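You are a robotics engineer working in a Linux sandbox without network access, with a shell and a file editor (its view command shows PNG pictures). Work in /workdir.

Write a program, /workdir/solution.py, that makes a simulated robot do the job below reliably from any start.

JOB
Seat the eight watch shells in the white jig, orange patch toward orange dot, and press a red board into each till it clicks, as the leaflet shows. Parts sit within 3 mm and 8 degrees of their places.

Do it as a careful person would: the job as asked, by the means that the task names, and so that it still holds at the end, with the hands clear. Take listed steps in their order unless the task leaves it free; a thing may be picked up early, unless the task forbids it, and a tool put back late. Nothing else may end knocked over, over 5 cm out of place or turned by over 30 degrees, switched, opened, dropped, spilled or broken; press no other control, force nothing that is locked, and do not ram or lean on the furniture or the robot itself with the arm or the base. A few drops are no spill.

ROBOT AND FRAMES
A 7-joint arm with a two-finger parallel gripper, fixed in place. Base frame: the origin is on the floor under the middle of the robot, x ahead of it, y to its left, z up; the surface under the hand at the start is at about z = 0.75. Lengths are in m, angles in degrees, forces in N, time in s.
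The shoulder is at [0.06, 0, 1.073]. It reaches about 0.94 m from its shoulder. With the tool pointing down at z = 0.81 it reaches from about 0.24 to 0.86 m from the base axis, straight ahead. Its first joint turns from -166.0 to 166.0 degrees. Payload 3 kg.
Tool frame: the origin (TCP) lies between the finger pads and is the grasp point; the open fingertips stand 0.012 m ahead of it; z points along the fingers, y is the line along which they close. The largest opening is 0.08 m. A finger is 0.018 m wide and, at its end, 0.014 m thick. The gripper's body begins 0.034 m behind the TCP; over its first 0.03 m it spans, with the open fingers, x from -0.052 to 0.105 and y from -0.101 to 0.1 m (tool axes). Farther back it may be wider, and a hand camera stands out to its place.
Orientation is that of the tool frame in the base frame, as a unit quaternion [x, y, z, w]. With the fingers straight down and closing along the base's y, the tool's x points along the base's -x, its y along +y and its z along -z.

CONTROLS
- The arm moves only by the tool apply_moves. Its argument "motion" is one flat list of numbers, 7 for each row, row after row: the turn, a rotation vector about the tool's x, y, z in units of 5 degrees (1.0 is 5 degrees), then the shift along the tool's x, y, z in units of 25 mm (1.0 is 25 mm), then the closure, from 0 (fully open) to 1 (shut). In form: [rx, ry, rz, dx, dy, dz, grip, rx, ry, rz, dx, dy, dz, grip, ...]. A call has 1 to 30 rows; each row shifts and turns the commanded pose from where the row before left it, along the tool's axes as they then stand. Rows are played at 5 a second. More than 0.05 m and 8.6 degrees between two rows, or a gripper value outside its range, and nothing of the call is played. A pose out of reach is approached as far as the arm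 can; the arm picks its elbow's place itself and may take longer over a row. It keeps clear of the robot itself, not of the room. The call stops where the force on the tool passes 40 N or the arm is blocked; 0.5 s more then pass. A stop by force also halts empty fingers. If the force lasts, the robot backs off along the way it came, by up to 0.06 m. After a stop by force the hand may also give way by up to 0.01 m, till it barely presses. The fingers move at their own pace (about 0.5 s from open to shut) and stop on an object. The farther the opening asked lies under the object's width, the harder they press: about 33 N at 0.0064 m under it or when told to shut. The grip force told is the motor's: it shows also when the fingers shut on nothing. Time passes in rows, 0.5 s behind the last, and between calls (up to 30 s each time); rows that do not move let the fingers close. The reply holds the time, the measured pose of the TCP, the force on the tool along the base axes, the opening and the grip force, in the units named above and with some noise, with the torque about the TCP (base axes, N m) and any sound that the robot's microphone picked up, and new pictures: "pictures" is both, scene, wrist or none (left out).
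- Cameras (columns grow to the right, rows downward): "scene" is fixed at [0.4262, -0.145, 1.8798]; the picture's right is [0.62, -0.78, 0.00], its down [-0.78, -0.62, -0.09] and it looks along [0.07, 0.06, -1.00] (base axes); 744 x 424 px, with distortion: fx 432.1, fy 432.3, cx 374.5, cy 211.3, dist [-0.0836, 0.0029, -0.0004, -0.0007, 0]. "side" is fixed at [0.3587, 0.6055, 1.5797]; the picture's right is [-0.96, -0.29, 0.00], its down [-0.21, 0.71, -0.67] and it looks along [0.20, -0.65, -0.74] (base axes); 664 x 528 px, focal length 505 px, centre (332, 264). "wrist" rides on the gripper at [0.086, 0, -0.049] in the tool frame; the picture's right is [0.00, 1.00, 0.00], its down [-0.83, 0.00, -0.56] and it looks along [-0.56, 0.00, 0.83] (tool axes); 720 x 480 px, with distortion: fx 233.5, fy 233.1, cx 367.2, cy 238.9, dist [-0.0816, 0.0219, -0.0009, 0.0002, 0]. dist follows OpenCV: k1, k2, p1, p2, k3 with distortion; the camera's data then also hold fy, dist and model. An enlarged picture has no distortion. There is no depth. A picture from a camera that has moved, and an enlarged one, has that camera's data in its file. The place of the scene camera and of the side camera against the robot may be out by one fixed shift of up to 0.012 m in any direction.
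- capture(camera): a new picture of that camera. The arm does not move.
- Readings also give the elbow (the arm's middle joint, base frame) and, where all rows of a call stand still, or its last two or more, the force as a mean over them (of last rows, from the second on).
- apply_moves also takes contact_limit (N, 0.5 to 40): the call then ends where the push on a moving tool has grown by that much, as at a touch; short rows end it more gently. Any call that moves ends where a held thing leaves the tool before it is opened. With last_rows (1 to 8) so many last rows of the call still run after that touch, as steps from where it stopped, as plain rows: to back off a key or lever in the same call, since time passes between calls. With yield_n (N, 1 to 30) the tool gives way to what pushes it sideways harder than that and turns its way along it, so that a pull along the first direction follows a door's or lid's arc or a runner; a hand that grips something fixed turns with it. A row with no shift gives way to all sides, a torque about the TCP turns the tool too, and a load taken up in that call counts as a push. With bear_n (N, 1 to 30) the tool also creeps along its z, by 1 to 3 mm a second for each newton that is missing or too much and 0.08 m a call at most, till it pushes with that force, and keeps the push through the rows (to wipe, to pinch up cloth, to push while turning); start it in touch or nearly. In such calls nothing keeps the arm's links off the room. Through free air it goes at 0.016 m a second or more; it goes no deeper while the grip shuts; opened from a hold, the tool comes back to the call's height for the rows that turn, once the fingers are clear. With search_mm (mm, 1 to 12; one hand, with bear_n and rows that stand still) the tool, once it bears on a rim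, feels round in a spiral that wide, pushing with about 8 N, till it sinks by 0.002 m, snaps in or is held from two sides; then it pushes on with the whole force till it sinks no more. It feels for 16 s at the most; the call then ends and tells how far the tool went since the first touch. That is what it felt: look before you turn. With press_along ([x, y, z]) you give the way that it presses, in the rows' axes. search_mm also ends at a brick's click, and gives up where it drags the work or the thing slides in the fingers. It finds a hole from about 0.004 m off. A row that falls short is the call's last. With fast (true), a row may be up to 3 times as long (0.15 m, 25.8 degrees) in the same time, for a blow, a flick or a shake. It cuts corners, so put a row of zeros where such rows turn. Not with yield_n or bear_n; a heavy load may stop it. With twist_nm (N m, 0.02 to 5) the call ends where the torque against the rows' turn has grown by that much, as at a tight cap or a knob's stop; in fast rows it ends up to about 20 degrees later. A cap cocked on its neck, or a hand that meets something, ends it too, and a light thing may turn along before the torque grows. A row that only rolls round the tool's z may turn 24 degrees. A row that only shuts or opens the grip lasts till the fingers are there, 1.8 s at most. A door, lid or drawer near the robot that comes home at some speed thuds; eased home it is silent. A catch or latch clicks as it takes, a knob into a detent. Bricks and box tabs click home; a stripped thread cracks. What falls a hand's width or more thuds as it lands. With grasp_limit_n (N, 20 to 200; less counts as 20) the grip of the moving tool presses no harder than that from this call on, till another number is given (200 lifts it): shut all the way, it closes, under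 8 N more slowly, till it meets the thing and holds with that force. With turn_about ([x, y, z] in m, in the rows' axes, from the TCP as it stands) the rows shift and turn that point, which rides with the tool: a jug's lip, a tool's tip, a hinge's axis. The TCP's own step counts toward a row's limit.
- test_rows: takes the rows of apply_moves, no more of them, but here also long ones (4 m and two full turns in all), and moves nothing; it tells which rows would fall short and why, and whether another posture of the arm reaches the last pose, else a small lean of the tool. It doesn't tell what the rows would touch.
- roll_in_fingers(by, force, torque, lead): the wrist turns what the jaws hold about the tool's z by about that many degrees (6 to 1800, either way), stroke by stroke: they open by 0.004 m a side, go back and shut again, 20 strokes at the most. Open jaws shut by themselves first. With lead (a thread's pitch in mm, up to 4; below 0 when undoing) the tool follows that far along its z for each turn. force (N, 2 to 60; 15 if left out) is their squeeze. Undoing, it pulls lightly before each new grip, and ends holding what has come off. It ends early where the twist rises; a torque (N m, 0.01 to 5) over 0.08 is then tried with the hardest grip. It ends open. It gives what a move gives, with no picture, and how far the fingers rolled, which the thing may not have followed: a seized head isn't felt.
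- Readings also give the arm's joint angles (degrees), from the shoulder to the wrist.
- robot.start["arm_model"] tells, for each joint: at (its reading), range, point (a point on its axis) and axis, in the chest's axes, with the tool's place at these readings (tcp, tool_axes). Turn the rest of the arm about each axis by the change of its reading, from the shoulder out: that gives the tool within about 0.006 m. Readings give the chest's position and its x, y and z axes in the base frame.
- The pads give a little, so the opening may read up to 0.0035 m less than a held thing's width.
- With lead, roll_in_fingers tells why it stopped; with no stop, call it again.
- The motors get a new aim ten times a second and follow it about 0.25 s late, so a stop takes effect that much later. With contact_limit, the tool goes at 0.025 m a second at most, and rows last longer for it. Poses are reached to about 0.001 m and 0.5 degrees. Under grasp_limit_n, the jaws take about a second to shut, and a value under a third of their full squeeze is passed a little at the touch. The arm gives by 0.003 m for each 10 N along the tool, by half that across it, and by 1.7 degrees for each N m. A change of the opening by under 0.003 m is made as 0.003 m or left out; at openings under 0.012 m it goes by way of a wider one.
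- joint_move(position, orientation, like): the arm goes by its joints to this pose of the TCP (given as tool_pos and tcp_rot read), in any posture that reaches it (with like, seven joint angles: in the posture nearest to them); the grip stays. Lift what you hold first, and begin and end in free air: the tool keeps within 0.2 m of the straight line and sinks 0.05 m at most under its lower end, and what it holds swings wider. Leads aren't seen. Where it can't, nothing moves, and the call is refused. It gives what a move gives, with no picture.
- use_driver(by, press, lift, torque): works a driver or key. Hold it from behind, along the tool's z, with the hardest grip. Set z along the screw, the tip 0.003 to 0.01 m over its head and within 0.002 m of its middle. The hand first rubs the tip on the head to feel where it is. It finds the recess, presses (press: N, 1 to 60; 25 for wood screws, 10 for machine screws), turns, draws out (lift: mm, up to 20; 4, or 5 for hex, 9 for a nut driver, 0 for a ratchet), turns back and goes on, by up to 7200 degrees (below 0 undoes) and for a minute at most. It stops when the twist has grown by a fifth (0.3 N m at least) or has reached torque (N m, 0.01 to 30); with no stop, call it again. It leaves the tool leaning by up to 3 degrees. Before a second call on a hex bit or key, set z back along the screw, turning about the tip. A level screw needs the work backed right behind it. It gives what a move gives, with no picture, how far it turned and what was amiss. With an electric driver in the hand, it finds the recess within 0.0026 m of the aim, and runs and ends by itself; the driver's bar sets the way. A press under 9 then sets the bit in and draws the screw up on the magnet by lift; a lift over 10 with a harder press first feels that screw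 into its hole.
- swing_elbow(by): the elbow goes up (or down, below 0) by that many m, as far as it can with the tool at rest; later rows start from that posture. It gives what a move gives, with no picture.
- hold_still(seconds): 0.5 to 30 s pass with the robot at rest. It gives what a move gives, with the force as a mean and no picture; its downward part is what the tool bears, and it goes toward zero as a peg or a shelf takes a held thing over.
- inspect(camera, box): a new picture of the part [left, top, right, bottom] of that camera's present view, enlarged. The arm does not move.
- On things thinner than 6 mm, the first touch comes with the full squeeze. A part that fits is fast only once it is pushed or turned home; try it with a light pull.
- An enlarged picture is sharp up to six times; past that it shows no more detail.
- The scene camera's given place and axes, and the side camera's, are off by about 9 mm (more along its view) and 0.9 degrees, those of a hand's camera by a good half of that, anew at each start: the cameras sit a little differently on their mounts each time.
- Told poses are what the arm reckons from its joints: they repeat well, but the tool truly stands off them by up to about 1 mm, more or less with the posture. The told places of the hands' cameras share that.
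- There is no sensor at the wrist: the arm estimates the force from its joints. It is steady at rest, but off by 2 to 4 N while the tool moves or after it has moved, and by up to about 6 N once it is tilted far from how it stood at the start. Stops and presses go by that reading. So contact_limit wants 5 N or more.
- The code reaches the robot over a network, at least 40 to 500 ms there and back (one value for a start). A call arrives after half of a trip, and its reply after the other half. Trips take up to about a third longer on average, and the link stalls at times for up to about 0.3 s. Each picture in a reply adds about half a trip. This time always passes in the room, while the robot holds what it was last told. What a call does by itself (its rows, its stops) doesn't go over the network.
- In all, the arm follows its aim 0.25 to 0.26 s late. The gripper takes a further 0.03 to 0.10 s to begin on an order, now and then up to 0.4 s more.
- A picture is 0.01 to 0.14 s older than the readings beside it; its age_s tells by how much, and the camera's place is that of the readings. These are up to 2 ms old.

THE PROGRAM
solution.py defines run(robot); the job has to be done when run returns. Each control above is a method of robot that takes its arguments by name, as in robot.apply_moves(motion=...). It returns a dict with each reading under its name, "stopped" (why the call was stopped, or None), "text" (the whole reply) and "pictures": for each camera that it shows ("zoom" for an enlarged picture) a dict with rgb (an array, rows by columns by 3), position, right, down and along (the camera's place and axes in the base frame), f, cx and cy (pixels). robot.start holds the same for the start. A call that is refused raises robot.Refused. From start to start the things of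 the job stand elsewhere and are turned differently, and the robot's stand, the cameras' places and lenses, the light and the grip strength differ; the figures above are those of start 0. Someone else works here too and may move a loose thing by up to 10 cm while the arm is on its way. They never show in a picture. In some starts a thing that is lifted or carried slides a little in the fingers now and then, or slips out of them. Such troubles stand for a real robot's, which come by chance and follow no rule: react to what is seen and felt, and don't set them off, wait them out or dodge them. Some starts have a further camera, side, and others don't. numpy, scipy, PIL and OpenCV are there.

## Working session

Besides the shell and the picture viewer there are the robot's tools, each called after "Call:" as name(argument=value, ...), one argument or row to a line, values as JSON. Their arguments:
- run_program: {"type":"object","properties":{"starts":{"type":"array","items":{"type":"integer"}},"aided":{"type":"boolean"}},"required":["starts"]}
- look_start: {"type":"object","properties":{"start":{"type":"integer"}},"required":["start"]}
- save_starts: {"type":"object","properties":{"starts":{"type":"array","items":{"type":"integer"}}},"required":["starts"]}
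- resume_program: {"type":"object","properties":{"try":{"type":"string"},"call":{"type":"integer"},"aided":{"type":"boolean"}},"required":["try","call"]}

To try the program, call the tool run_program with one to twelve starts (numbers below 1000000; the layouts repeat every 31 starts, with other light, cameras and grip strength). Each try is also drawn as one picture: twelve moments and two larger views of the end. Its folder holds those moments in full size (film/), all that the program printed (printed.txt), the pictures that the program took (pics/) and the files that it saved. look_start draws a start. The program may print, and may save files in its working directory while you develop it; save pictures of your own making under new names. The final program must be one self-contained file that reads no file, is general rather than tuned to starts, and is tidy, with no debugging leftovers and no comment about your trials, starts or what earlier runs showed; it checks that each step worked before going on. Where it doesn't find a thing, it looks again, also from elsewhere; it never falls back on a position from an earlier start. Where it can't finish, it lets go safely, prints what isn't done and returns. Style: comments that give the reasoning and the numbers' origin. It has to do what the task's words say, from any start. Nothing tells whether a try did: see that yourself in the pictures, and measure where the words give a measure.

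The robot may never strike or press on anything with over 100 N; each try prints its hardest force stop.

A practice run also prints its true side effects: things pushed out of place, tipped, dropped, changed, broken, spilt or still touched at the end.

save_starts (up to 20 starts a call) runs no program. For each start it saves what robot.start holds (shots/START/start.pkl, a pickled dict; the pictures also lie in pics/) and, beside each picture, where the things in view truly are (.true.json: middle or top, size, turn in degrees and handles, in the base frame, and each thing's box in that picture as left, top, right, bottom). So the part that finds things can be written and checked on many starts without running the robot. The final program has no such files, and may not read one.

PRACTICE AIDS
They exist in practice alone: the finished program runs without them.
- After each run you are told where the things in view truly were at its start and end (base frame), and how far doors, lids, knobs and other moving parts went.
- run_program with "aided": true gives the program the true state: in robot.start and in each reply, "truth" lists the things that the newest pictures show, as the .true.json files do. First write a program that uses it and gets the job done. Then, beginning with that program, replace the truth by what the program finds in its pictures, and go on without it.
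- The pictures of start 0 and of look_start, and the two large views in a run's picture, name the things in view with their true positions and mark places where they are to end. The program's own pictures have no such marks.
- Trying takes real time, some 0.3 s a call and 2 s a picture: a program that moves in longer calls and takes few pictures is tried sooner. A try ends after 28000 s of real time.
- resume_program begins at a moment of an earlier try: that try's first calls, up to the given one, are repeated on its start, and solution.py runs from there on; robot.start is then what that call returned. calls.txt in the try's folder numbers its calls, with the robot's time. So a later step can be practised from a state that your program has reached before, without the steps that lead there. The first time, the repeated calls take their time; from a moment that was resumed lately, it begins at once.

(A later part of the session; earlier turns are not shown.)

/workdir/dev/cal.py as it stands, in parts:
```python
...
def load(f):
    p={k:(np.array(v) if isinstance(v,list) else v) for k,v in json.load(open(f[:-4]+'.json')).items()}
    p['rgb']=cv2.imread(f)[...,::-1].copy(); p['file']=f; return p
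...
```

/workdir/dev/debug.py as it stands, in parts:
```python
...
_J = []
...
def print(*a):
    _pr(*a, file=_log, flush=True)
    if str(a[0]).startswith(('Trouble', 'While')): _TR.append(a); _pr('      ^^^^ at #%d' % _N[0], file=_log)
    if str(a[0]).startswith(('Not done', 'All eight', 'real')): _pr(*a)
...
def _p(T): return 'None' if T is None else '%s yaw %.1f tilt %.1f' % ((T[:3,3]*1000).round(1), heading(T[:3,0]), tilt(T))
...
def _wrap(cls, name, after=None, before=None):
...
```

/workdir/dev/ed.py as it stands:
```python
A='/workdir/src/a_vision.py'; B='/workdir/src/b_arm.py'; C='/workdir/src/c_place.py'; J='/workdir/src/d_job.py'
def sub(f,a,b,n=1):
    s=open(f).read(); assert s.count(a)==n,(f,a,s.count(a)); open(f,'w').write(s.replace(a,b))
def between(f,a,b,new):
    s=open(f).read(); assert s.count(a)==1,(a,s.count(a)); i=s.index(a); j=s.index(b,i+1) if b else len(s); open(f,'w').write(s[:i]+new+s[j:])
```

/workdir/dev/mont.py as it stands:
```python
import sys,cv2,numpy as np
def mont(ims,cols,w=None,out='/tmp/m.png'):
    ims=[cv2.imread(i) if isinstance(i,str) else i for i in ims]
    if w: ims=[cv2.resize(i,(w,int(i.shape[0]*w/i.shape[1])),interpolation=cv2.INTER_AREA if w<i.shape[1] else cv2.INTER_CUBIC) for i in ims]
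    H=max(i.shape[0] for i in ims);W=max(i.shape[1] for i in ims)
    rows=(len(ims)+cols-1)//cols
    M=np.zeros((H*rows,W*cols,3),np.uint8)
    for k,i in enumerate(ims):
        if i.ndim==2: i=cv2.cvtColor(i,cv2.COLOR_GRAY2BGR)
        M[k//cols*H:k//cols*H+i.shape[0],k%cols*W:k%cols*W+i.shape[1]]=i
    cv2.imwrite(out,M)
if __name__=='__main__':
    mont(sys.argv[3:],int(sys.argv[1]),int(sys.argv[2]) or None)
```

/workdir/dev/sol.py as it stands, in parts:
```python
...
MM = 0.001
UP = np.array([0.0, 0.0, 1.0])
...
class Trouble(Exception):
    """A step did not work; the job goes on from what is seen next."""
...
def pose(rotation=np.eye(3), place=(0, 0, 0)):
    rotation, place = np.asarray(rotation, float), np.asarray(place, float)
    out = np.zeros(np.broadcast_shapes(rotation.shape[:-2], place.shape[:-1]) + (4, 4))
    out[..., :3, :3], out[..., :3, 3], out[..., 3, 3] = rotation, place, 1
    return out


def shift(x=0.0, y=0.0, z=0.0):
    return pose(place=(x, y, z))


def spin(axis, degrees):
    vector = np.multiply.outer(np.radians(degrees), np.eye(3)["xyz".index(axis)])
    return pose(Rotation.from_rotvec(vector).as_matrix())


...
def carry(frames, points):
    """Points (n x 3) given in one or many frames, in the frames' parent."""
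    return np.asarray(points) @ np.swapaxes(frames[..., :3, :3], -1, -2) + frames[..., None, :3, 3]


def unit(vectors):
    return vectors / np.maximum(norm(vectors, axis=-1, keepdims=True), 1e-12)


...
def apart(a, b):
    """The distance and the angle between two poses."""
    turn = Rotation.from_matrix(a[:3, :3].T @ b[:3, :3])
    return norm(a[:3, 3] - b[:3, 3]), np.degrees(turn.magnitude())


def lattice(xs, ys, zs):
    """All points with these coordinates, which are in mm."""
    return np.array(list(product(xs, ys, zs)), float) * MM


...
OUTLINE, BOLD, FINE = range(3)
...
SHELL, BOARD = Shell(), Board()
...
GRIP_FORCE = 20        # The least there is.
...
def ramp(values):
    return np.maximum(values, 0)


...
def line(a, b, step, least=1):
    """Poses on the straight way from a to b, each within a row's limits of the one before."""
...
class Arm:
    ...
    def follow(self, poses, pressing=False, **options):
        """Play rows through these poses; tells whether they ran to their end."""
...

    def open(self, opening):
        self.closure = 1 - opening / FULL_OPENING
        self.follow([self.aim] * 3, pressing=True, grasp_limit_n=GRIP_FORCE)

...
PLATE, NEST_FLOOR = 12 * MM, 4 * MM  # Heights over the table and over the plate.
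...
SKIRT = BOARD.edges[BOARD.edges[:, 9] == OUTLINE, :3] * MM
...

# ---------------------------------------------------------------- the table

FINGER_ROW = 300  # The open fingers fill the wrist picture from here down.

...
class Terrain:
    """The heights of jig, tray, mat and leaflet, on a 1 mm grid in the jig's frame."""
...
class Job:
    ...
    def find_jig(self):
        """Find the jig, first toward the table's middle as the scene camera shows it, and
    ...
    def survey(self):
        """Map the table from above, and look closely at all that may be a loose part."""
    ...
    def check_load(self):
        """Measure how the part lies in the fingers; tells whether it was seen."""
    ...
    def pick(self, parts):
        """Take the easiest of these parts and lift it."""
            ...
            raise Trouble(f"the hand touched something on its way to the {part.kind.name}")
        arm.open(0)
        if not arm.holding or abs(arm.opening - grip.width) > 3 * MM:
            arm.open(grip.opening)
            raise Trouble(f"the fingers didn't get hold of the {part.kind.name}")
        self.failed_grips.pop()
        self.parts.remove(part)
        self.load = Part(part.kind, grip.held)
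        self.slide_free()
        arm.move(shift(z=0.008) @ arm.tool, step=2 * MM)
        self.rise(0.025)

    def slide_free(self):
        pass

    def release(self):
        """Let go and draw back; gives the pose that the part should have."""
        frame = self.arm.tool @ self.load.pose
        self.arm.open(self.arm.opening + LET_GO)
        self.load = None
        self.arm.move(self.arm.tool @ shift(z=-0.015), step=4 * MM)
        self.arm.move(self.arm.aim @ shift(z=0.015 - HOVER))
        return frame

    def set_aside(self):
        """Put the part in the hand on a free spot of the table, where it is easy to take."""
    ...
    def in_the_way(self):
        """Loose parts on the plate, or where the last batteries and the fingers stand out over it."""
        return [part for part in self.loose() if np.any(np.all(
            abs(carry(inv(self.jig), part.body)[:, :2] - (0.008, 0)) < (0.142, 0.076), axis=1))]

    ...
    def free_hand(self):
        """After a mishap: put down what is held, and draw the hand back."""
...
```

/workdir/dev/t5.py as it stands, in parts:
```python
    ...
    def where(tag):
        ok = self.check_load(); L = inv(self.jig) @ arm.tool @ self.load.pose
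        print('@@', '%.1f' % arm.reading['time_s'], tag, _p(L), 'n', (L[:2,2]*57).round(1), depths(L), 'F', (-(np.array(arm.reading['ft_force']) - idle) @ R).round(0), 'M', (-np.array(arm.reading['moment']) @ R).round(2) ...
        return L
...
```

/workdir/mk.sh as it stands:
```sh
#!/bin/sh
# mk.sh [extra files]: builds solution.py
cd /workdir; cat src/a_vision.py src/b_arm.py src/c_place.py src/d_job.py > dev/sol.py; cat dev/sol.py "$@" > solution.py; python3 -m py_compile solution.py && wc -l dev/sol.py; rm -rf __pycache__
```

Call:
run_program(
  starts=[2,8,12],
  aided=true,
)

```text
start 2: the program ran to its end; ended at 247 s after 155 calls; force stops 0; side effects: none; picture: runs/015_start2/film.png
truly, at the start (base frame, m): bare watch shell middle [0.492, 0.37, 0.759], turned -68.0 degrees; bare watch shell middle [0.511, 0.299, 0.759], turned -75.0 degrees; bare watch shell middle [0.546, 0.384, 0.759], turned 94.0 degrees; bare watch shell middle [0.566, 0.313, 0.759], turned -77.0 degrees; bare watch shell middle [0.601, 0.399, 0.759], turned -86.0 degrees; bare watch shell middle [0.62, 0.328, 0.759], turned 109.0 degrees; bare watch shell middle [0.655, 0.413, 0.759], turned -77.0 degrees; bare watch shell middle [0.674, 0.342, 0.759], turned -65.0 degrees; red watch board middle [0.807, -0.421, 0.761], turned 76.0 degrees; red watch board middle [0.529, -0.073, 0.761], turned -155.0 degrees; red watch board middle [0.643, -0.136, 0.762], turned -37.0 degrees; red watch board middle [0.728, -0.165, 0.763], turned -32.0 degrees; red watch board middle [0.558, 0.033, 0.767], turned 30.0 degrees; red watch board middle [0.52, -0.235, 0.761], turned 53.0 degrees; red watch board middle [0.697, -0.328, 0.765], turned -21.0 degrees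; red watch board middle [0.676, -0.008, 0.773], turned 157.0 degrees
truly, at the end (base frame, m): bare watch shell middle [0.492, 0.37, 0.759], turned -68.0 degrees; bare watch shell middle [0.511, 0.299, 0.759], turned -75.0 degrees; bare watch shell middle [0.546, 0.384, 0.759], turned 94.0 degrees; bare watch shell middle [0.566, 0.313, 0.759], turned -77.0 degrees; bare watch shell middle [0.601, 0.399, 0.759], turned -86.0 degrees; bare watch shell middle [0.62, 0.328, 0.759], turned 109.0 degrees; bare watch shell middle [0.655, 0.413, 0.759], turned -77.0 degrees; bare watch shell middle [0.674, 0.342, 0.759], turned -65.0 degrees; red watch board middle [0.807, -0.421, 0.761], turned 76.0 degrees; red watch board middle [0.529, -0.073, 0.761], turned -155.0 degrees; red watch board middle [0.643, -0.136, 0.762], turned -37.0 degrees; red watch board middle [0.728, -0.165, 0.763], turned -32.0 degrees; red watch board middle [0.558, 0.033, 0.767], turned 30.0 degrees; red watch board middle [0.52, -0.235, 0.761], turned 53.0 degrees; red watch board middle [0.697, -0.328, 0.765], turned -21.0 degrees; red watch board middle [0.687, -0.007, 0.773], turned 166.0 degrees
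real 169 cpu 9 troubles 1

start 8: the program ran to its end; ended at 211 s after 135 calls; force stops 0; side effects: none; picture: runs/015_start8/film.png
truly, at the start (base frame, m): bare watch shell middle [0.55, 0.358, 0.759], turned -81.0 degrees; bare watch shell middle [0.553, 0.284, 0.759], turned -88.0 degrees; bare watch shell middle [0.606, 0.36, 0.759], turned 81.0 degrees; bare watch shell middle [0.609, 0.286, 0.759], turned -90.0 degrees; bare watch shell middle [0.662, 0.362, 0.759], turned -99.0 degrees; bare watch shell middle [0.665, 0.288, 0.759], turned 96.0 degrees; bare watch shell middle [0.718, 0.364, 0.759], turned -89.0 degrees; bare watch shell middle [0.721, 0.29, 0.759], turned -78.0 degrees; red watch board middle [0.693, -0.094, 0.772], turned 7.0 degrees; red watch board middle [0.727, -0.163, 0.761], turned -106.0 degrees; red watch board middle [0.636, -0.02, 0.774], turned -4.0 degrees; red watch board middle [0.639, -0.25, 0.773], turned 154.0 degrees; red watch board middle [0.698, -0.406, 0.762], turned 105.0 degrees; red watch board middle [0.893, -0.271, 0.761], turned 153.0 degrees; red watch board middle [0.543, -0.135, 0.761], turned 38.0 degrees; red watch board middle [0.781, -0.035, 0.761], turned -91.0 degrees
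truly, at the end (base frame, m): bare watch shell middle [0.55, 0.358, 0.759], turned -81.0 degrees; bare watch shell middle [0.553, 0.284, 0.759], turned -88.0 degrees; bare watch shell middle [0.606, 0.36, 0.759], turned 81.0 degrees; bare watch shell middle [0.609, 0.286, 0.759], turned -90.0 degrees; bare watch shell middle [0.662, 0.362, 0.759], turned -99.0 degrees; bare watch shell middle [0.665, 0.288, 0.759], turned 96.0 degrees; bare watch shell middle [0.718, 0.364, 0.759], turned -89.0 degrees; bare watch shell middle [0.721, 0.29, 0.759], turned -78.0 degrees; red watch board middle [0.693, -0.094, 0.772], turned 7.0 degrees; red watch board middle [0.727, -0.163, 0.761], turned -106.0 degrees; red watch board middle [0.482, -0.318, 0.761], turned -45.0 degrees; red watch board middle [0.639, -0.25, 0.773], turned 154.0 degrees; red watch board middle [0.698, -0.406, 0.762], turned 105.0 degrees; red watch board middle [0.893, -0.271, 0.761], turned 153.0 degrees; red watch board middle [0.543, -0.135, 0.761], turned 38.0 degrees; red watch board middle [0.781, -0.035, 0.761], turned -91.0 degrees
real 149 cpu 9 troubles 0

start 12: the program ran to its end; ended at 237 s after 149 calls; force stops 0; side effects: none; picture: runs/015_start12/film.png
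truly, at the start (base frame, m): bare watch shell middle [0.454, 0.31, 0.759], turned -86.0 degrees; bare watch shell middle [0.449, 0.236, 0.759], turned -93.0 degrees; bare watch shell middle [0.51, 0.306, 0.759], turned 76.0 degrees; bare watch shell middle [0.505, 0.232, 0.759], turned -96.0 degrees; bare watch shell middle [0.566, 0.303, 0.759], turned -104.0 degrees; bare watch shell middle [0.561, 0.229, 0.759], turned 90.0 degrees; bare watch shell middle [0.622, 0.299, 0.759], turned -95.0 degrees; bare watch shell middle [0.617, 0.226, 0.759], turned -84.0 degrees; red watch board middle [0.482, -0.362, 0.761], turned -91.0 degrees; red watch board middle [0.586, -0.11, 0.773], turned -169.0 degrees; red watch board middle [0.45, -0.058, 0.761], turned -41.0 degrees; red watch board middle [0.739, -0.496, 0.761], turned 3.0 degrees; red watch board middle [0.639, -0.499, 0.762], turned -23.0 degrees; red watch board middle [0.854, -0.324, 0.761], turned -171.0 degrees; red watch board middle [0.828, -0.389, 0.761], turned 75.0 degrees; red watch board middle [0.696, -0.337, 0.773], turned 123.0 degrees
truly, at the end (base frame, m): bare watch shell middle [0.454, 0.31, 0.759], turned -86.0 degrees; bare watch shell middle [0.449, 0.236, 0.759], turned -93.0 degrees; bare watch shell middle [0.51, 0.306, 0.759], turned 76.0 degrees; bare watch shell middle [0.505, 0.232, 0.759], turned -96.0 degrees; bare watch shell middle [0.566, 0.303, 0.759], turned -104.0 degrees; bare watch shell middle [0.561, 0.229, 0.759], turned 90.0 degrees; bare watch shell middle [0.622, 0.299, 0.759], turned -95.0 degrees; bare watch shell middle [0.617, 0.226, 0.759], turned -84.0 degrees; red watch board middle [0.482, -0.362, 0.761], turned -91.0 degrees; red watch board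 middle [0.584, -0.108, 0.773], turned 174.0 degrees; red watch board middle [0.45, -0.058, 0.761], turned -41.0 degrees; red watch board middle [0.739, -0.496, 0.761], turned 3.0 degrees; red watch board middle [0.639, -0.499, 0.762], turned -23.0 degrees; red watch board middle [0.854, -0.324, 0.761], turned -171.0 degrees; red watch board middle [0.828, -0.389, 0.761], turned 75.0 degrees; red watch board middle [0.696, -0.337, 0.773], turned 123.0 degrees
real 169 cpu 8 troubles 1
```

```bash
cd /workdir && for s in 2 8 12; do echo "== $s"; grep -E "^@@|stopped=|Trouble" runs/015_start$s/log.txt | cut -c1-210 | sed 's/^@@ //'; done
```

```text
== 2
85.6 start [70.7 20.   0.1] yaw -113.1 tilt 3.4 n [ 3.1 -1.4] ['35,35:1.9', '105,35:4.4'] F [ 1.  5. -4.] M [-0.1   0.02  0.05] w 2.8 22.0 
95.8 pull (0, 20, 0) [69.  22.2  0.3] yaw -113.3 tilt 3.4 n [ 3.2 -1. ] ['35,35:3.7', '105,35:2.7'] F [ 1. 18. -1.] M [-0.05 -0.13  0.13] w 2.5 44.1 
100.9   held [68.9 23.3  0.5] yaw -113.1 tilt 3.5 n [ 3.4 -0.8] ['35,35:4.2', '105,35:2.6'] F [-0. 15.  0.] M [-0.05 -0.15  0.1 ] w 2.5 44.6 
109.8 pull (0, -20, 0) [68.6 24.   0.1] yaw -112.5 tilt 3.7 n [ 3.4 -1.4] ['35,35:4.5', '105,35:2.3'] F [  1. -19.  -1.] M [-0.2   0.03 -0.04] w 2.5 44.2 
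115.0   held [68.5 24.   0.1] yaw -112.4 tilt 3.5 n [ 3.3 -1.1] ['35,35:4.5', '105,35:2.2'] F [  1. -19.  -1.] M [-0.17  0.03 -0.1 ] w 2.5 43.6 
121.1 relaxed [68.4 25.2 -0.5] yaw -113.0 tilt 3.9 n [ 3.1 -2.3] ['35,35:5.2', '105,35:2.1'] F [1. 1. 0.] M [-0.05 -0.03 -0.03] w 2.5 44.1 
143.3 yawed [68.8 29.2 -0.1] yaw -102.9 tilt 4.2 n [ 4.1 -0.7] ['35,35:4.3', '105,35:1.4'] F [-0. -3.  1.] M [-0.41 -0.16  0.63] w 3.9 44.2 
148.4   held [68.6 29.6 -0.2] yaw -100.6 tilt 3.5 n [ 3.4 -0.5] ['35,35:4.1', '105,35:0.9'] F [-2. -4.  1.] M [-0.4  -0.34  0.61] w 3.4 43.9 
151.2 back [68.7 29.8 -0. ] yaw -99.6 tilt 3.7 n [ 3.7 -0. ] ['35,35:3.8', '105,35:0.9'] F [-2. -2.  0.] M [-0.29 -0.38  0.5 ] w 2.8 43.8 
164.7 pull (0, 20, 0) [68.7 32.   0.1] yaw -97.6 tilt 3.3 n [3.  1.2] ['35,35:3.6', '105,35:0.7'] F [-1. 16.  1.] M [ 0.03 -0.26  0.14] w 2.5 44.5 
178.3 pull (0, -20, 0) [69.7 30.1  1.1] yaw -96.8 tilt 4.7 n [3.8 2.7] ['35,35:2.4', '105,35:1.5'] F [  0. -17.   1.] M [-0.11 -0.08  0.08] w 2.5 44.2 
189.5 lift [69.7 29.4  1.2] yaw -96.7 tilt 5.3 n [4.3 3. ] ['35,35:2.2', '105,35:1.5'] F [ 1.  3. 16.] M [-0.01 -0.11  0.02] w 2.5 43.7 
205.7 roll [68.6 30.  -0.1] yaw -99.1 tilt 3.5 n [ 3.4 -0.4] ['35,35:3.8', '105,35:0.8'] F [ 3. -2. 11.] M [0.   0.28 0.08] w 2.5 43.9 
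221.9 roll [64.1 30.6  1.1] yaw -99.1 tilt 13.7 n [13.5 -0.7] ['35,35:7.3'] F [ 3.  0. 11.] M [0.01 0.39 0.15] w 2.2 44.1 UNSEEN
233.6 pitch [61.1 38.1 -4.6] yaw -19.1 tilt 17.2 n [-12.8 -11. ] ['35,35:15.1'] F [ 0. -1. 10.] M [-0.18  0.02  0.29] w 2.5 43.8 
 240.6 #153    follow stopped=stopped in row 3: the held thing left the tool; the commanded pose is now the measured one heard=None F [0.3, -0.2, 0.3] at [0.6654, -0.0111, 0.797] j [-38.5, 41.4, 35.3, 114.7, -2
Trouble the board slipped out of the fingers
== 8
73.1 start [ 66.8 -32.2   0.4] yaw 86.3 tilt 5.4 n [-5.4 -0.1] ['35,-35:4.5', '105,-35:-1.8'] F [-2. -3. -0.] M [-0.05 -0.08  0.06] w 2.9 16.6 
83.0 pull (0, 20, 0) [ 68.4 -29.5   0.6] yaw 87.3 tilt 5.7 n [-5.7  0.1] ['35,-35:2.8', '105,-35:-0.5'] F [ 0. 18. -0.] M [ 0.07 -0.01 -0.1 ] w 2.7 26.8 
88.1   held [ 68.6 -27.7   0.4] yaw 86.5 tilt 5.5 n [-5.5 -0. ] ['35,-35:2.7', '105,-35:-0.2'] F [-0. 14.  1.] M [ 0.03 -0.06  0.04] w 2.7 27.6 
96.9 pull (0, -20, 0) [ 68.4 -30.2   0.5] yaw 86.3 tilt 5.6 n [-5.5 -0.4] ['35,-35:2.9', '105,-35:-0.1'] F [  0. -18.   0.] M [-0.13 -0.05  0.  ] w 2.9 27.4 
101.9   held [ 68.2 -32.2   0.2] yaw 86.3 tilt 5.4 n [-5.3 -0.3] ['35,-35:3.1', '105,-35:-0.4'] F [  0. -11.  -1.] M [-0.08 -0.06 -0.03] w 2.7 27.2 
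107.9 relaxed [ 68.4 -32.9   0.3] yaw 87.0 tilt 5.7 n [-5.6  0.1] ['35,-35:2.8', '105,-35:-0.4'] F [-0. -0.  2.] M [-0.05 -0.02 -0.08] w 2.7 27.7 
114.8 yawed [ 68.4 -33.1  -0.3] yaw 93.8 tilt 8.8 n [-8.7  0.3] ['35,-35:3.2', '105,-35:-0.2'] F [-1. -0.  0.] M [-0.   -0.08  0.2 ] w 2.9 27.2 
119.9   held [ 68.4 -33.2  -0.3] yaw 93.8 tilt 8.8 n [-8.7  0.3] ['35,-35:3.2', '105,-35:-0.2'] F [0. 0. 0.] M [ 0.04 -0.08  0.22] w 2.9 27.2 UNSEEN
122.5 back [ 68.8 -33.3  -0.1] yaw 92.5 tilt 8.6 n [-8.5  0.4] ['35,-35:2.5', '105,-35:-0.2'] F [ 1. -2.  1.] M [ 0.    0.13 -0.11] w 2.7 26.9 
135.9 pull (0, 20, 0) [ 68.8 -29.6   0.3] yaw 92.2 tilt 8.6 n [-8.4  1. ] ['35,-35:2.3', '105,-35:-0.3'] F [-1. 15.  1.] M [ 0.09  0.1  -0.01] w 2.7 27.3 UNSEEN
149.2 pull (0, -20, 0) [ 68.9 -34.7  -0.1] yaw 92.5 tilt 8.6 n [-8.5 -0.1] ['35,-35:2.4', '105,-35:-0.1'] F [ -0. -11.   0.] M [-0.04  0.18 -0.07] w 2.7 27.4 UNSEEN
160.2 lift [ 68.6 -35.5  -0. ] yaw 92.4 tilt 8.6 n [-8.6  0.5] ['35,-35:2.7', '105,-35:-0.4'] F [ 0.  4. 14.] M [-0.02  0.23 -0.08] w 2.7 27.0 UNSEEN
176.1 roll [ 69.8 -35.    3. ] yaw 90.0 tilt 16.2 n [-15.9  -0.2] ['35,-35:0.6', '105,-35:-0.3'] F [1. 1. 9.] M [-0.19  0.06  0.15] w 2.7 26.8 
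192.8 roll [ 71.  -35.5  19.6] yaw 91.2 tilt 25.8 n [-24.8  -1.9] ['35,-35:-0.9', '105,-35:0.3'] F [-1.  2.  1.] M [-0.27 -0.22  0.13] w 2.7 26.7 
== 12
79.1 start [ 68.5 -15.4  -0.4] yaw -79.0 tilt 3.3 n [3.  1.3] ['35,-35:2.0', '105,-35:1.8'] F [1. 4. 2.] M [-0.1  -0.1   0.07] w 2.9 18.6 
89.6 pull (0, 20, 0) [ 68.1 -14.4  -0.5] yaw -78.7 tilt 3.4 n [3.2 1. ] ['35,-35:2.1', '105,-35:1.5'] F [ 0. 21. -1.] M [-0.02 -0.14  0.  ] w 2.7 28.8 
94.8   held [ 68.4 -14.2  -0.1] yaw -78.3 tilt 3.4 n [3.1 1.3] ['35,-35:1.8', '105,-35:1.9'] F [-1. 18. -1.] M [-0.02 -0.17 -0.08] w 2.7 29.4 
104.1 pull (0, -20, 0) [ 68.2 -15.1  -0.4] yaw -80.0 tilt 3.5 n [3.4 0.9] ['35,-35:2.1', '105,-35:1.3'] F [ -0. -17.   2.] M [-0.13 -0.12  0.31] w 2.7 28.3 
109.3   held [ 68.5 -16.1  -0.4] yaw -80.2 tilt 3.2 n [3.  1.1] ['35,-35:2.0', '105,-35:1.6'] F [  0. -15.   2.] M [-0.15 -0.1   0.35] w 2.7 28.8 
114.9 relaxed [ 68.6 -16.2  -0.3] yaw -79.9 tilt 3.0 n [2.8 0.9] ['35,-35:1.9', '105,-35:1.7'] F [ 2. -1. -1.] M [-0.05 -0.17  0.24] w 2.7 28.8 
131.4 yawed [ 68.7 -17.7  -0.2] yaw -88.9 tilt 3.1 n [ 3.1 -0.4] ['35,-35:1.8', '105,-35:-0.3'] F [-1.  2.  0.] M [-0.15  0.02 -0.37] w 3.2 29.3 
136.6   held [ 68.5 -18.3  -0.2] yaw -90.8 tilt 3.1 n [ 3.1 -0.5] ['35,-35:2.3', '105,-35:-0.8'] F [ 1.  4. -0.] M [-0.19  0.07 -0.18] w 2.7 29.6 
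139.5 back [ 68.5 -18.3  -0.3] yaw -90.8 tilt 3.0 n [ 2.9 -0.5] ['35,-35:2.3', '105,-35:-0.8'] F [ 2.  1. -1.] M [-0.04 -0.14  0.07] w 2.7 29.1 
153.3 pull (0, 20, 0) [ 68.5 -17.8  -0.4] yaw -89.5 tilt 3.2 n [ 3.1 -0.3] ['35,-35:2.1', '105,-35:-0.8'] F [ 1. 18.  0.] M [ 0.08 -0.16 -0.18] w 2.7 28.6 
167.4 pull (0, -20, 0) [ 68.5 -19.   -0.3] yaw -91.8 tilt 3.2 n [ 3.1 -0.4] ['35,-35:2.5', '105,-35:-0.7'] F [  0. -17.   2.] M [-0.14 -0.03  0.29] w 2.7 29.0 
178.8 lift [ 68.5 -19.   -0.2] yaw -91.6 tilt 3.0 n [ 3.  -0.2] ['35,-35:2.5', '105,-35:-0.7'] F [ 1. -3. 13.] M [-0.04 -0.19  0.2 ] w 2.7 28.9 
195.5 roll [ 64.8 -19.6   1.2] yaw -91.1 tilt 12.6 n [12.4 -0.1] ['35,-35:5.6'] F [ 3.  0. 10.] M [-0.01  0.1   0.02] w 2.7 28.8 UNSEEN
212.1 roll [ 61.1 -20.2   3.4] yaw -91.2 tilt 22.6 n [21.9 -0.2] ['35,-35:8.5'] F [3. 3. 9.] M [-0.    0.21 -0.06] w 2.7 28.8 UNSEEN
224.0 pitch [ 60.7 -21.7   1.2] yaw -91.1 tilt 23.3 n [22.   4.9] ['35,-35:8.9'] F [ 1.  4. 11.] M [-0.05  0.01 -0.14] w 2.7 28.4 UNSEEN
 228.8 #145    follow stopped=stopped in row 3: the held thing left the tool; the commanded pose is now the measured one heard=None F [1.2, -2.2, 1.0] at [0.561, -0.1178, 0.7949] j [-52.0, 29.8, 32.9, 134.6, -2
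Trouble the board slipped out of the fingers
```

```bash
cd /workdir && for s in 2 8 12; do grep -B1 -E "^@@.*(start|back|lift)" runs/015_start$s/log.txt | grep -o "#[0-9]*" | tr '\n' ' '; echo; done; cat dev/pc.py; cat dev/ov.py
```

```text
#40 #90 #115 
#37 #75 #100 
#38 #84 #109 
import sys,glob; sys.path.insert(0,'/workdir/dev')
from mont import mont
def pics(run):
    "call number -> picture file"
    fs=sorted([f for f in glob.glob(run+'/pics/*.png') if not f.split('/')[-1].startswith('000_')],key=lambda f:int(f.split('/')[-1].split('_')[0]))
    cs=[int(l.split()[0]) for l in open(run+'/calls.txt') if l.split()[-1] in('inspect','capture')]
    cs=cs[len(cs)-len(fs):]
    return dict(zip(cs,fs))
def R(n):
    n,_,s=str(n).partition('.')
    return glob.glob('/workdir/runs/%03d_start%s'%(int(n),s or '*'))[0]
if __name__=='__main__':
    L=[]
    for a in sys.argv[1:]:
        if '.' in a: P=pics(R(a))
        else: L.append(P[max(c for c in P if c<=int(a))])
    mont(L,min(3,len(L)),560)
import sys,glob,pickle,inspect,time; sys.path.insert(0,'/workdir/dev')
import sol as A
from sol import *
from cal import load; from mont import mont; from pc import pics,R
np.set_printoptions(suppress=True,linewidth=200)
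src=inspect.getsource(A.refine).replace("    return share, frame","    return share, frame, dict(points=points,found=found,across=across,clear=clear,miss=miss,per_mm=per_mm,eye=eye,normals=normals)").replace("def refine","def refine2")
exec(src,A.__dict__)
def P_(T): return 'None' if T is None else '%s yaw %.1f tilt %.1f' % ((T[:3,3]*1000).round(1), heading(T[:3,0]), tilt(T))
def overlay(v,k,T,half=0.026):
    s,T,d=A.refine2(v,k,T,(0.45,)); c=v.project(T[:3,3]+[0,0,.004]); h=half*v.scale(T[:3,3]); z=300/h
    M=np.array([[z,0,300-z*c[0]],[0,z,250-z*c[1]]]); im=cv2.warpAffine(v.rgb[...,::-1].astype(np.uint8),M,(600,500),flags=cv2.INTER_CUBIC)
    for u,f,cl,m in zip(v.project(carry(T,d['points'])),d['found'],d['clear'],d['miss']):
        ok=cl and abs(m)<max(.12*d['per_mm'],.8); u=tuple(np.round(M@[*u,1]).astype(int)); f=tuple(np.round(M@[*f,1]).astype(int))
        cv2.circle(im,u,2,(0,255,0) if ok else (0,255,255) if cl else (255,0,255),-1)
        if cl: cv2.line(im,u,f,(255,255,0),1)
    cv2.putText(im,'%.2f'%s,(5,20),0,.7,(255,255,255),2)
    return im
def V(run,call):
    r=R(run); P=pics(r); return View(load(P[max(c for c in P if c<=call)]),pickle.load(open(r+'/survey1.pkl','rb'))['corr'])
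```

```bash
cd /workdir && python3 dev/pc.py 15.2 34 90 15.8 75 15.12 32 38 84
```

```text
(no output)
```

View /tmp/m.png

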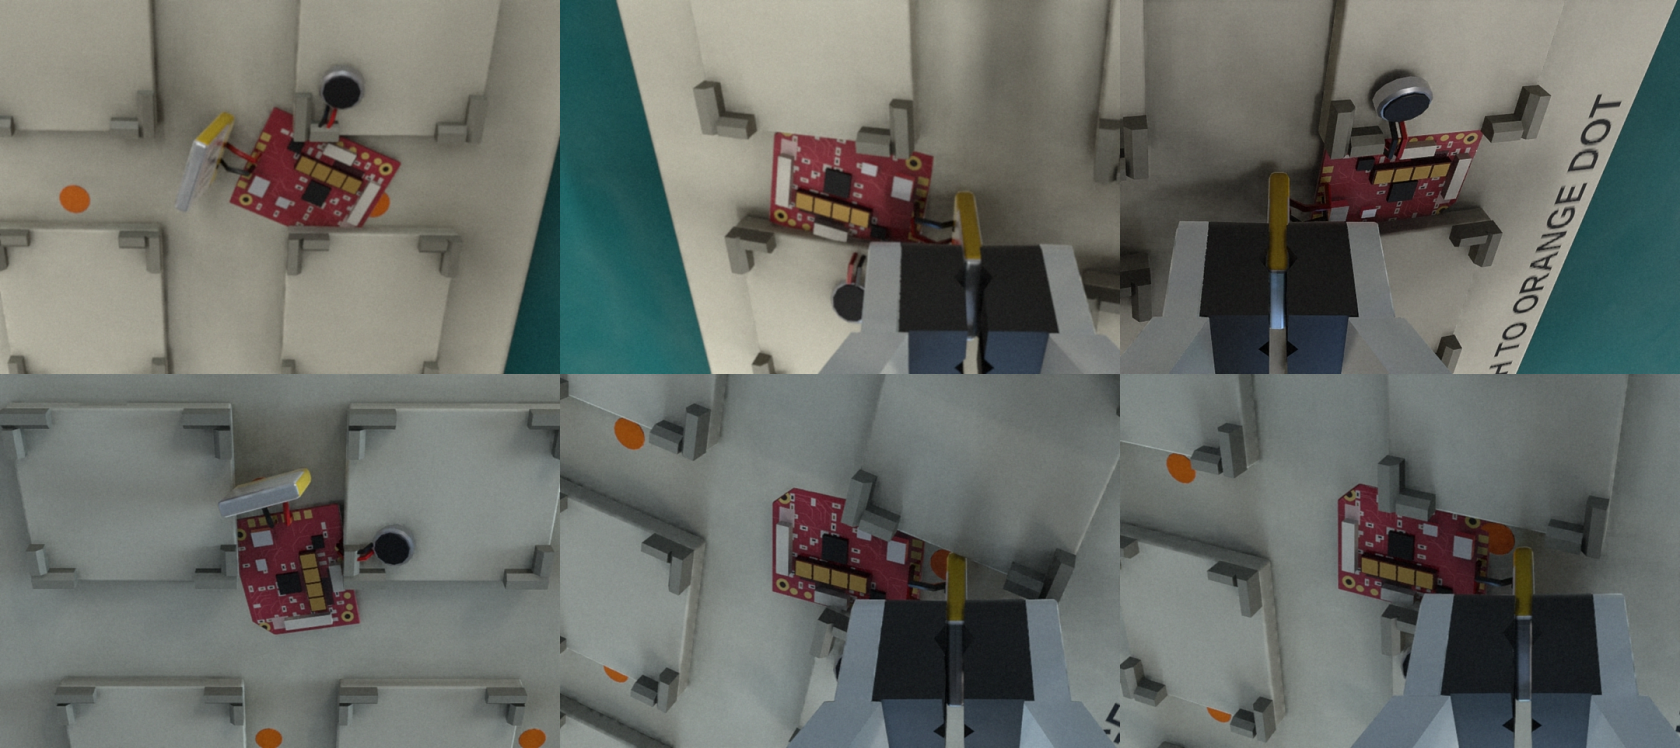

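```bash
cd /workdir/dev && python3 - <<'EOF'
from ed import *
between(C,"SKIRT = ","\n\n# ---------------------------------------------------------------- the table",'''SKIRT = BOARD.edges[BOARD.edges[:, 9] == OUTLINE, :3] * MM  # Points round a board's outline.
HOOKED = (SKIRT[:, 1] < -12.5 * MM) | (SKIRT[:, 0] > 15.5 * MM)  # Its sides with motor and battery.


def under_nests(frames):
    """How far the outline of a board, at these poses in the jig's frame, reaches into the nests'
    floors. These are 45.6 x 39.6 mm, so the gaps between them are 1 mm less than a board."""
    points = carry(frames, SKIRT)
    x, y = abs(abs(abs(points[..., 0]) - 0.07) - 0.035), abs(abs(points[..., 1]) - 0.035)
    depths = np.minimum(22.8 * MM - x, 19.8 * MM - y)
    return np.where(abs(points[..., 2]) < NEST_FLOOR, depths, -1.0)


def way_out(frame):
    """The shift and the turn (degrees about the jig's axes) that loosen a board which is wedged
    between the nests. A side whose motor or battery hooks over a nest has to come out first;
    the board is then tipped up about the other side."""
    moves = lattice(np.arange(-3, 3.1, 0.5), np.arange(-3, 3.1, 0.5), [0])
    turns = np.arange(-5, 6)
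    frames = pose(place=frame[:3, 3] + moves)[:, None] @ spin("z", turns) @ pose(frame[:3, :3])
    costs = (ramp(under_nests(frames) / MM + 1) ** 2 @ (1 + 5 * HOOKED)
             + 0.1 * norm(moves / MM, axis=1)[:, None] ** 2 + 0.05 * turns ** 2)
    move, turn = np.unravel_index(np.argmin(costs), costs.shape)
    hinge = SKIRT[~HOOKED & (under_nests(frames[move, turn]) > -MM)].sum(axis=0)
    return moves[move], turns[turn] * UP + 5 * unit(np.cross(UP, frame[:3, :3] @ hinge))
''')
sub(J,"        self.slide_free()\n","        if part.kind is BOARD and under_nests(inv(self.jig) @ part.pose).max() > -0.5 * MM:\n            self.work_loose()\n")
between(J,"    def slide_free(self):","    def release(self):",'''    def work_loose(self):
        """Ease the board in the hand out from between the nests. A wedged board only creeps, so
        it is pushed steadily with half of the arm's force limit, and looked at every few seconds."""
        arm, axes = self.arm, self.jig[:3, :3]
        arm.open(0, force=200)
        self.check_load()
        held = self.load.pose
        for _ in range(30):
            board = arm.tool @ self.load.pose
            if under_nests(inv(self.jig) @ board).max() < -0.5 * MM:
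                return
            if apart(held @ shift(*BOARD.grip_at), self.load.pose @ shift(*BOARD.grip_at))[0] > 5 * MM:
                break
            move, turn = way_out(inv(self.jig) @ board)
            push = 20 * axes @ move / max(norm(move), MM) + 9 * UP
            turned = Rotation.from_rotvec(axes @ turn, degrees=True).as_matrix() @ (board @ inv(held))[:3, :3]
            for _ in range(3):
                lack = (push + arm.reading["ft_force"]) / 4 * MM  # Arm and pads give 1 mm for 4 N.
                goal = pose(turned, arm.aim[:3, 3] + lack / max(1, norm(lack) / (2.5 * MM)))
                arm.follow(line(arm.aim, goal, MM, least=5), pressing=True)
            self.check_load()
        self.arm.follow([arm.tool] * 2, pressing=True)
        self.release()
        raise Trouble("the board is stuck between the nests")

''')
sub(B,"def open(self, opening):","def open(self, opening, force=GRIP_FORCE):")
sub(B,"grasp_limit_n=GRIP_FORCE","grasp_limit_n=force")
EOF
cd .. && cat > dev/t6.py <<'EOF'
def depths(L):
    p = carry(L, SKIRT); d = under_nests(L)
    return 'hooked %.1f other %.1f' % (max(d[HOOKED].max()/MM, -9), max(d[~HOOKED].max()/MM, -9))
_wo = way_out
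def way_out(L):
    r = _wo(L); j = _J[0]; arm = j.arm; R = j.jig[:3,:3]
    print('@@', '%.0f' % arm.reading['time_s'], _p(L), 'n', (L[:2,2]*57).round(1), depths(L), 'F', (-np.array(arm.reading['ft_force']) @ R).round(0), 'w %.1f' % (arm.opening*1000), '->', (r[0][:2]*1000).round(1), r[1].round(0))
    return r
_wrap(Job, 'check_load', lambda r, s: None if r else '@@ UNSEEN')
EOF
cat > dev/t6b.py <<'EOF'
_sg = Terrain.sightings
Terrain.sightings = lambda s, v: [(k, p) for k, p in _sg(s, v) if k is BOARD and np.all(abs(carry(inv(s.jig), [p])[0,:2]) < (0.17, 0.09))]
def _run(robot):
    job = Job(robot); job.find_jig(); job.survey()
    for _ in range(len(job.in_the_way())):
        try:
            job.pick(job.in_the_way()); job.check_load(); job.set_aside(); print('@@ done')
        except Trouble as t:
            print('Trouble', t); job.free_hand()
EOF
./mk.sh dev/debug.py dev/t6.py dev/t6b.py
```

```text
1404 dev/sol.py
```

Call:
run_program(
  starts=[2,3,8,12],
  aided=true,
)

```text
start 2: the program ran to its end; ended at 184 s after 111 calls; force stops 0; side effects: none; picture: runs/016_start2/film.png
truly, at the start (base frame, m): bare watch shell middle [0.492, 0.37, 0.759], turned -68.0 degrees; bare watch shell middle [0.511, 0.299, 0.759], turned -75.0 degrees; bare watch shell middle [0.546, 0.384, 0.759], turned 94.0 degrees; bare watch shell middle [0.566, 0.313, 0.759], turned -77.0 degrees; bare watch shell middle [0.601, 0.399, 0.759], turned -86.0 degrees; bare watch shell middle [0.62, 0.328, 0.759], turned 109.0 degrees; bare watch shell middle [0.655, 0.413, 0.759], turned -77.0 degrees; bare watch shell middle [0.674, 0.342, 0.759], turned -65.0 degrees; red watch board middle [0.807, -0.421, 0.761], turned 76.0 degrees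; red watch board middle [0.529, -0.073, 0.761], turned -155.0 degrees; red watch board middle [0.643, -0.136, 0.762], turned -37.0 degrees; red watch board middle [0.728, -0.165, 0.763], turned -32.0 degrees; red watch board middle [0.558, 0.033, 0.767], turned 30.0 degrees; red watch board middle [0.52, -0.235, 0.761], turned 53.0 degrees; red watch board middle [0.697, -0.328, 0.765], turned -21.0 degrees; red watch board middle [0.676, -0.008, 0.773], turned 157.0 degrees
truly, at the end (base frame, m): bare watch shell middle [0.492, 0.37, 0.759], turned -68.0 degrees; bare watch shell middle [0.511, 0.299, 0.759], turned -75.0 degrees; bare watch shell middle [0.546, 0.384, 0.759], turned 94.0 degrees; bare watch shell middle [0.566, 0.313, 0.759], turned -77.0 degrees; bare watch shell middle [0.601, 0.399, 0.759], turned -86.0 degrees; bare watch shell middle [0.62, 0.328, 0.759], turned 109.0 degrees; bare watch shell middle [0.655, 0.413, 0.759], turned -77.0 degrees; bare watch shell middle [0.674, 0.342, 0.759], turned -65.0 degrees; red watch board middle [0.807, -0.421, 0.761], turned 76.0 degrees; red watch board middle [0.529, -0.073, 0.761], turned -155.0 degrees; red watch board middle [0.643, -0.136, 0.762], turned -37.0 degrees; red watch board middle [0.728, -0.165, 0.763], turned -32.0 degrees; red watch board middle [0.558, 0.033, 0.767], turned 30.0 degrees; red watch board middle [0.52, -0.235, 0.761], turned 53.0 degrees; red watch board middle [0.697, -0.328, 0.765], turned -21.0 degrees; red watch board middle [0.5, -0.277, 0.761], turned -45.0 degrees
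real 134 cpu 9 troubles 0

start 3: the program ran to its end; ended at 132 s after 71 calls; force stops 0; side effects: none; picture: runs/016_start3/film.png
truly, at the start (base frame, m): bare watch shell middle [0.206, 0.678, 0.759], turned -28.0 degrees; bare watch shell middle [0.266, 0.635, 0.759], turned -35.0 degrees; bare watch shell middle [0.238, 0.724, 0.759], turned 133.0 degrees; bare watch shell middle [0.298, 0.68, 0.759], turned -38.0 degrees; bare watch shell middle [0.271, 0.769, 0.759], turned -47.0 degrees; bare watch shell middle [0.331, 0.726, 0.759], turned 148.0 degrees; bare watch shell middle [0.304, 0.814, 0.759], turned -37.0 degrees; bare watch shell middle [0.364, 0.771, 0.759], turned -26.0 degrees; red watch board middle [0.604, 0.549, 0.761], turned 104.0 degrees; red watch board middle [0.714, 0.053, 0.762], turned -97.0 degrees; red watch board middle [0.91, 0.215, 0.773], turned -101.0 degrees; red watch board middle [0.626, 0.473, 0.774], turned 145.0 degrees; red watch board middle [0.593, 0.276, 0.761], turned -166.0 degrees; red watch board middle [0.665, 0.115, 0.762], turned 127.0 degrees; red watch board middle [0.629, 0.361, 0.773], turned -179.0 degrees; red watch board middle [0.794, 0.298, 0.765], turned 13.0 degrees
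truly, at the end (base frame, m): bare watch shell middle [0.206, 0.678, 0.759], turned -28.0 degrees; bare watch shell middle [0.266, 0.635, 0.759], turned -35.0 degrees; bare watch shell middle [0.238, 0.724, 0.759], turned 133.0 degrees; bare watch shell middle [0.298, 0.68, 0.759], turned -38.0 degrees; bare watch shell middle [0.271, 0.769, 0.759], turned -47.0 degrees; bare watch shell middle [0.331, 0.726, 0.759], turned 148.0 degrees; bare watch shell middle [0.304, 0.814, 0.759], turned -37.0 degrees; bare watch shell middle [0.364, 0.771, 0.759], turned -26.0 degrees; red watch board middle [0.604, 0.549, 0.761], turned 104.0 degrees; red watch board middle [0.714, 0.053, 0.762], turned -97.0 degrees; red watch board middle [0.91, 0.215, 0.773], turned -101.0 degrees; red watch board middle [0.631, 0.476, 0.772], turned 137.0 degrees; red watch board middle [0.593, 0.276, 0.761], turned -166.0 degrees; red watch board middle [0.665, 0.115, 0.762], turned 127.0 degrees; red watch board middle [0.528, 0.277, 0.761], turned 0.0 degrees; red watch board middle [0.794, 0.298, 0.765], turned 13.0 degrees
real 74 cpu 4 troubles 1

start 8: the program ran to its end; ended at 307 s after 203 calls; force stops 0; side effects: none; picture: runs/016_start8/film.png
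truly, at the start (base frame, m): bare watch shell middle [0.55, 0.358, 0.759], turned -81.0 degrees; bare watch shell middle [0.553, 0.284, 0.759], turned -88.0 degrees; bare watch shell middle [0.606, 0.36, 0.759], turned 81.0 degrees; bare watch shell middle [0.609, 0.286, 0.759], turned -90.0 degrees; bare watch shell middle [0.662, 0.362, 0.759], turned -99.0 degrees; bare watch shell middle [0.665, 0.288, 0.759], turned 96.0 degrees; bare watch shell middle [0.718, 0.364, 0.759], turned -89.0 degrees; bare watch shell middle [0.721, 0.29, 0.759], turned -78.0 degrees; red watch board middle [0.693, -0.094, 0.772], turned 7.0 degrees; red watch board middle [0.727, -0.163, 0.761], turned -106.0 degrees; red watch board middle [0.636, -0.02, 0.774], turned -4.0 degrees; red watch board middle [0.639, -0.25, 0.773], turned 154.0 degrees; red watch board middle [0.698, -0.406, 0.762], turned 105.0 degrees; red watch board middle [0.893, -0.271, 0.761], turned 153.0 degrees; red watch board middle [0.543, -0.135, 0.761], turned 38.0 degrees; red watch board middle [0.781, -0.035, 0.761], turned -91.0 degrees
truly, at the end (base frame, m): bare watch shell middle [0.55, 0.358, 0.759], turned -81.0 degrees; bare watch shell middle [0.553, 0.284, 0.759], turned -88.0 degrees; bare watch shell middle [0.606, 0.36, 0.759], turned 81.0 degrees; bare watch shell middle [0.609, 0.286, 0.759], turned -90.0 degrees; bare watch shell middle [0.662, 0.362, 0.759], turned -99.0 degrees; bare watch shell middle [0.665, 0.288, 0.759], turned 96.0 degrees; bare watch shell middle [0.718, 0.364, 0.759], turned -89.0 degrees; bare watch shell middle [0.721, 0.29, 0.759], turned -78.0 degrees; red watch board middle [0.48, -0.319, 0.761], turned -45.0 degrees; red watch board middle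 [0.727, -0.163, 0.761], turned -106.0 degrees; red watch board middle [0.64, -0.023, 0.774], turned -4.0 degrees; red watch board middle [0.639, -0.25, 0.773], turned 154.0 degrees; red watch board middle [0.698, -0.406, 0.762], turned 105.0 degrees; red watch board middle [0.893, -0.271, 0.761], turned 153.0 degrees; red watch board middle [0.543, -0.135, 0.761], turned 38.0 degrees; red watch board middle [0.781, -0.035, 0.761], turned -91.0 degrees
real 226 cpu 16 troubles 1

start 12: the program ran to its end; ended at 80 s after 36 calls; force stops 0; side effects: none; picture: runs/016_start12/film.png
truly, at the start (base frame, m): bare watch shell middle [0.454, 0.31, 0.759], turned -86.0 degrees; bare watch shell middle [0.449, 0.236, 0.759], turned -93.0 degrees; bare watch shell middle [0.51, 0.306, 0.759], turned 76.0 degrees; bare watch shell middle [0.505, 0.232, 0.759], turned -96.0 degrees; bare watch shell middle [0.566, 0.303, 0.759], turned -104.0 degrees; bare watch shell middle [0.561, 0.229, 0.759], turned 90.0 degrees; bare watch shell middle [0.622, 0.299, 0.759], turned -95.0 degrees; bare watch shell middle [0.617, 0.226, 0.759], turned -84.0 degrees; red watch board middle [0.482, -0.362, 0.761], turned -91.0 degrees; red watch board middle [0.586, -0.11, 0.773], turned -169.0 degrees; red watch board middle [0.45, -0.058, 0.761], turned -41.0 degrees; red watch board middle [0.739, -0.496, 0.761], turned 3.0 degrees; red watch board middle [0.639, -0.499, 0.762], turned -23.0 degrees; red watch board middle [0.854, -0.324, 0.761], turned -171.0 degrees; red watch board middle [0.828, -0.389, 0.761], turned 75.0 degrees; red watch board middle [0.696, -0.337, 0.773], turned 123.0 degrees
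truly, at the end (base frame, m): bare watch shell middle [0.454, 0.31, 0.759], turned -86.0 degrees; bare watch shell middle [0.449, 0.236, 0.759], turned -93.0 degrees; bare watch shell middle [0.51, 0.306, 0.759], turned 76.0 degrees; bare watch shell middle [0.505, 0.232, 0.759], turned -96.0 degrees; bare watch shell middle [0.566, 0.303, 0.759], turned -104.0 degrees; bare watch shell middle [0.561, 0.229, 0.759], turned 90.0 degrees; bare watch shell middle [0.622, 0.299, 0.759], turned -95.0 degrees; bare watch shell middle [0.617, 0.226, 0.759], turned -84.0 degrees; red watch board middle [0.482, -0.362, 0.761], turned -91.0 degrees; red watch board middle [0.586, -0.11, 0.773], turned -169.0 degrees; red watch board middle [0.45, -0.058, 0.761], turned -41.0 degrees; red watch board middle [0.739, -0.496, 0.761], turned 3.0 degrees; red watch board middle [0.639, -0.499, 0.762], turned -23.0 degrees; red watch board middle [0.854, -0.324, 0.761], turned -171.0 degrees; red watch board middle [0.828, -0.389, 0.761], turned 75.0 degrees; red watch board middle [0.696, -0.337, 0.773], turned 123.0 degrees
real 39 cpu 3 troubles 2
```

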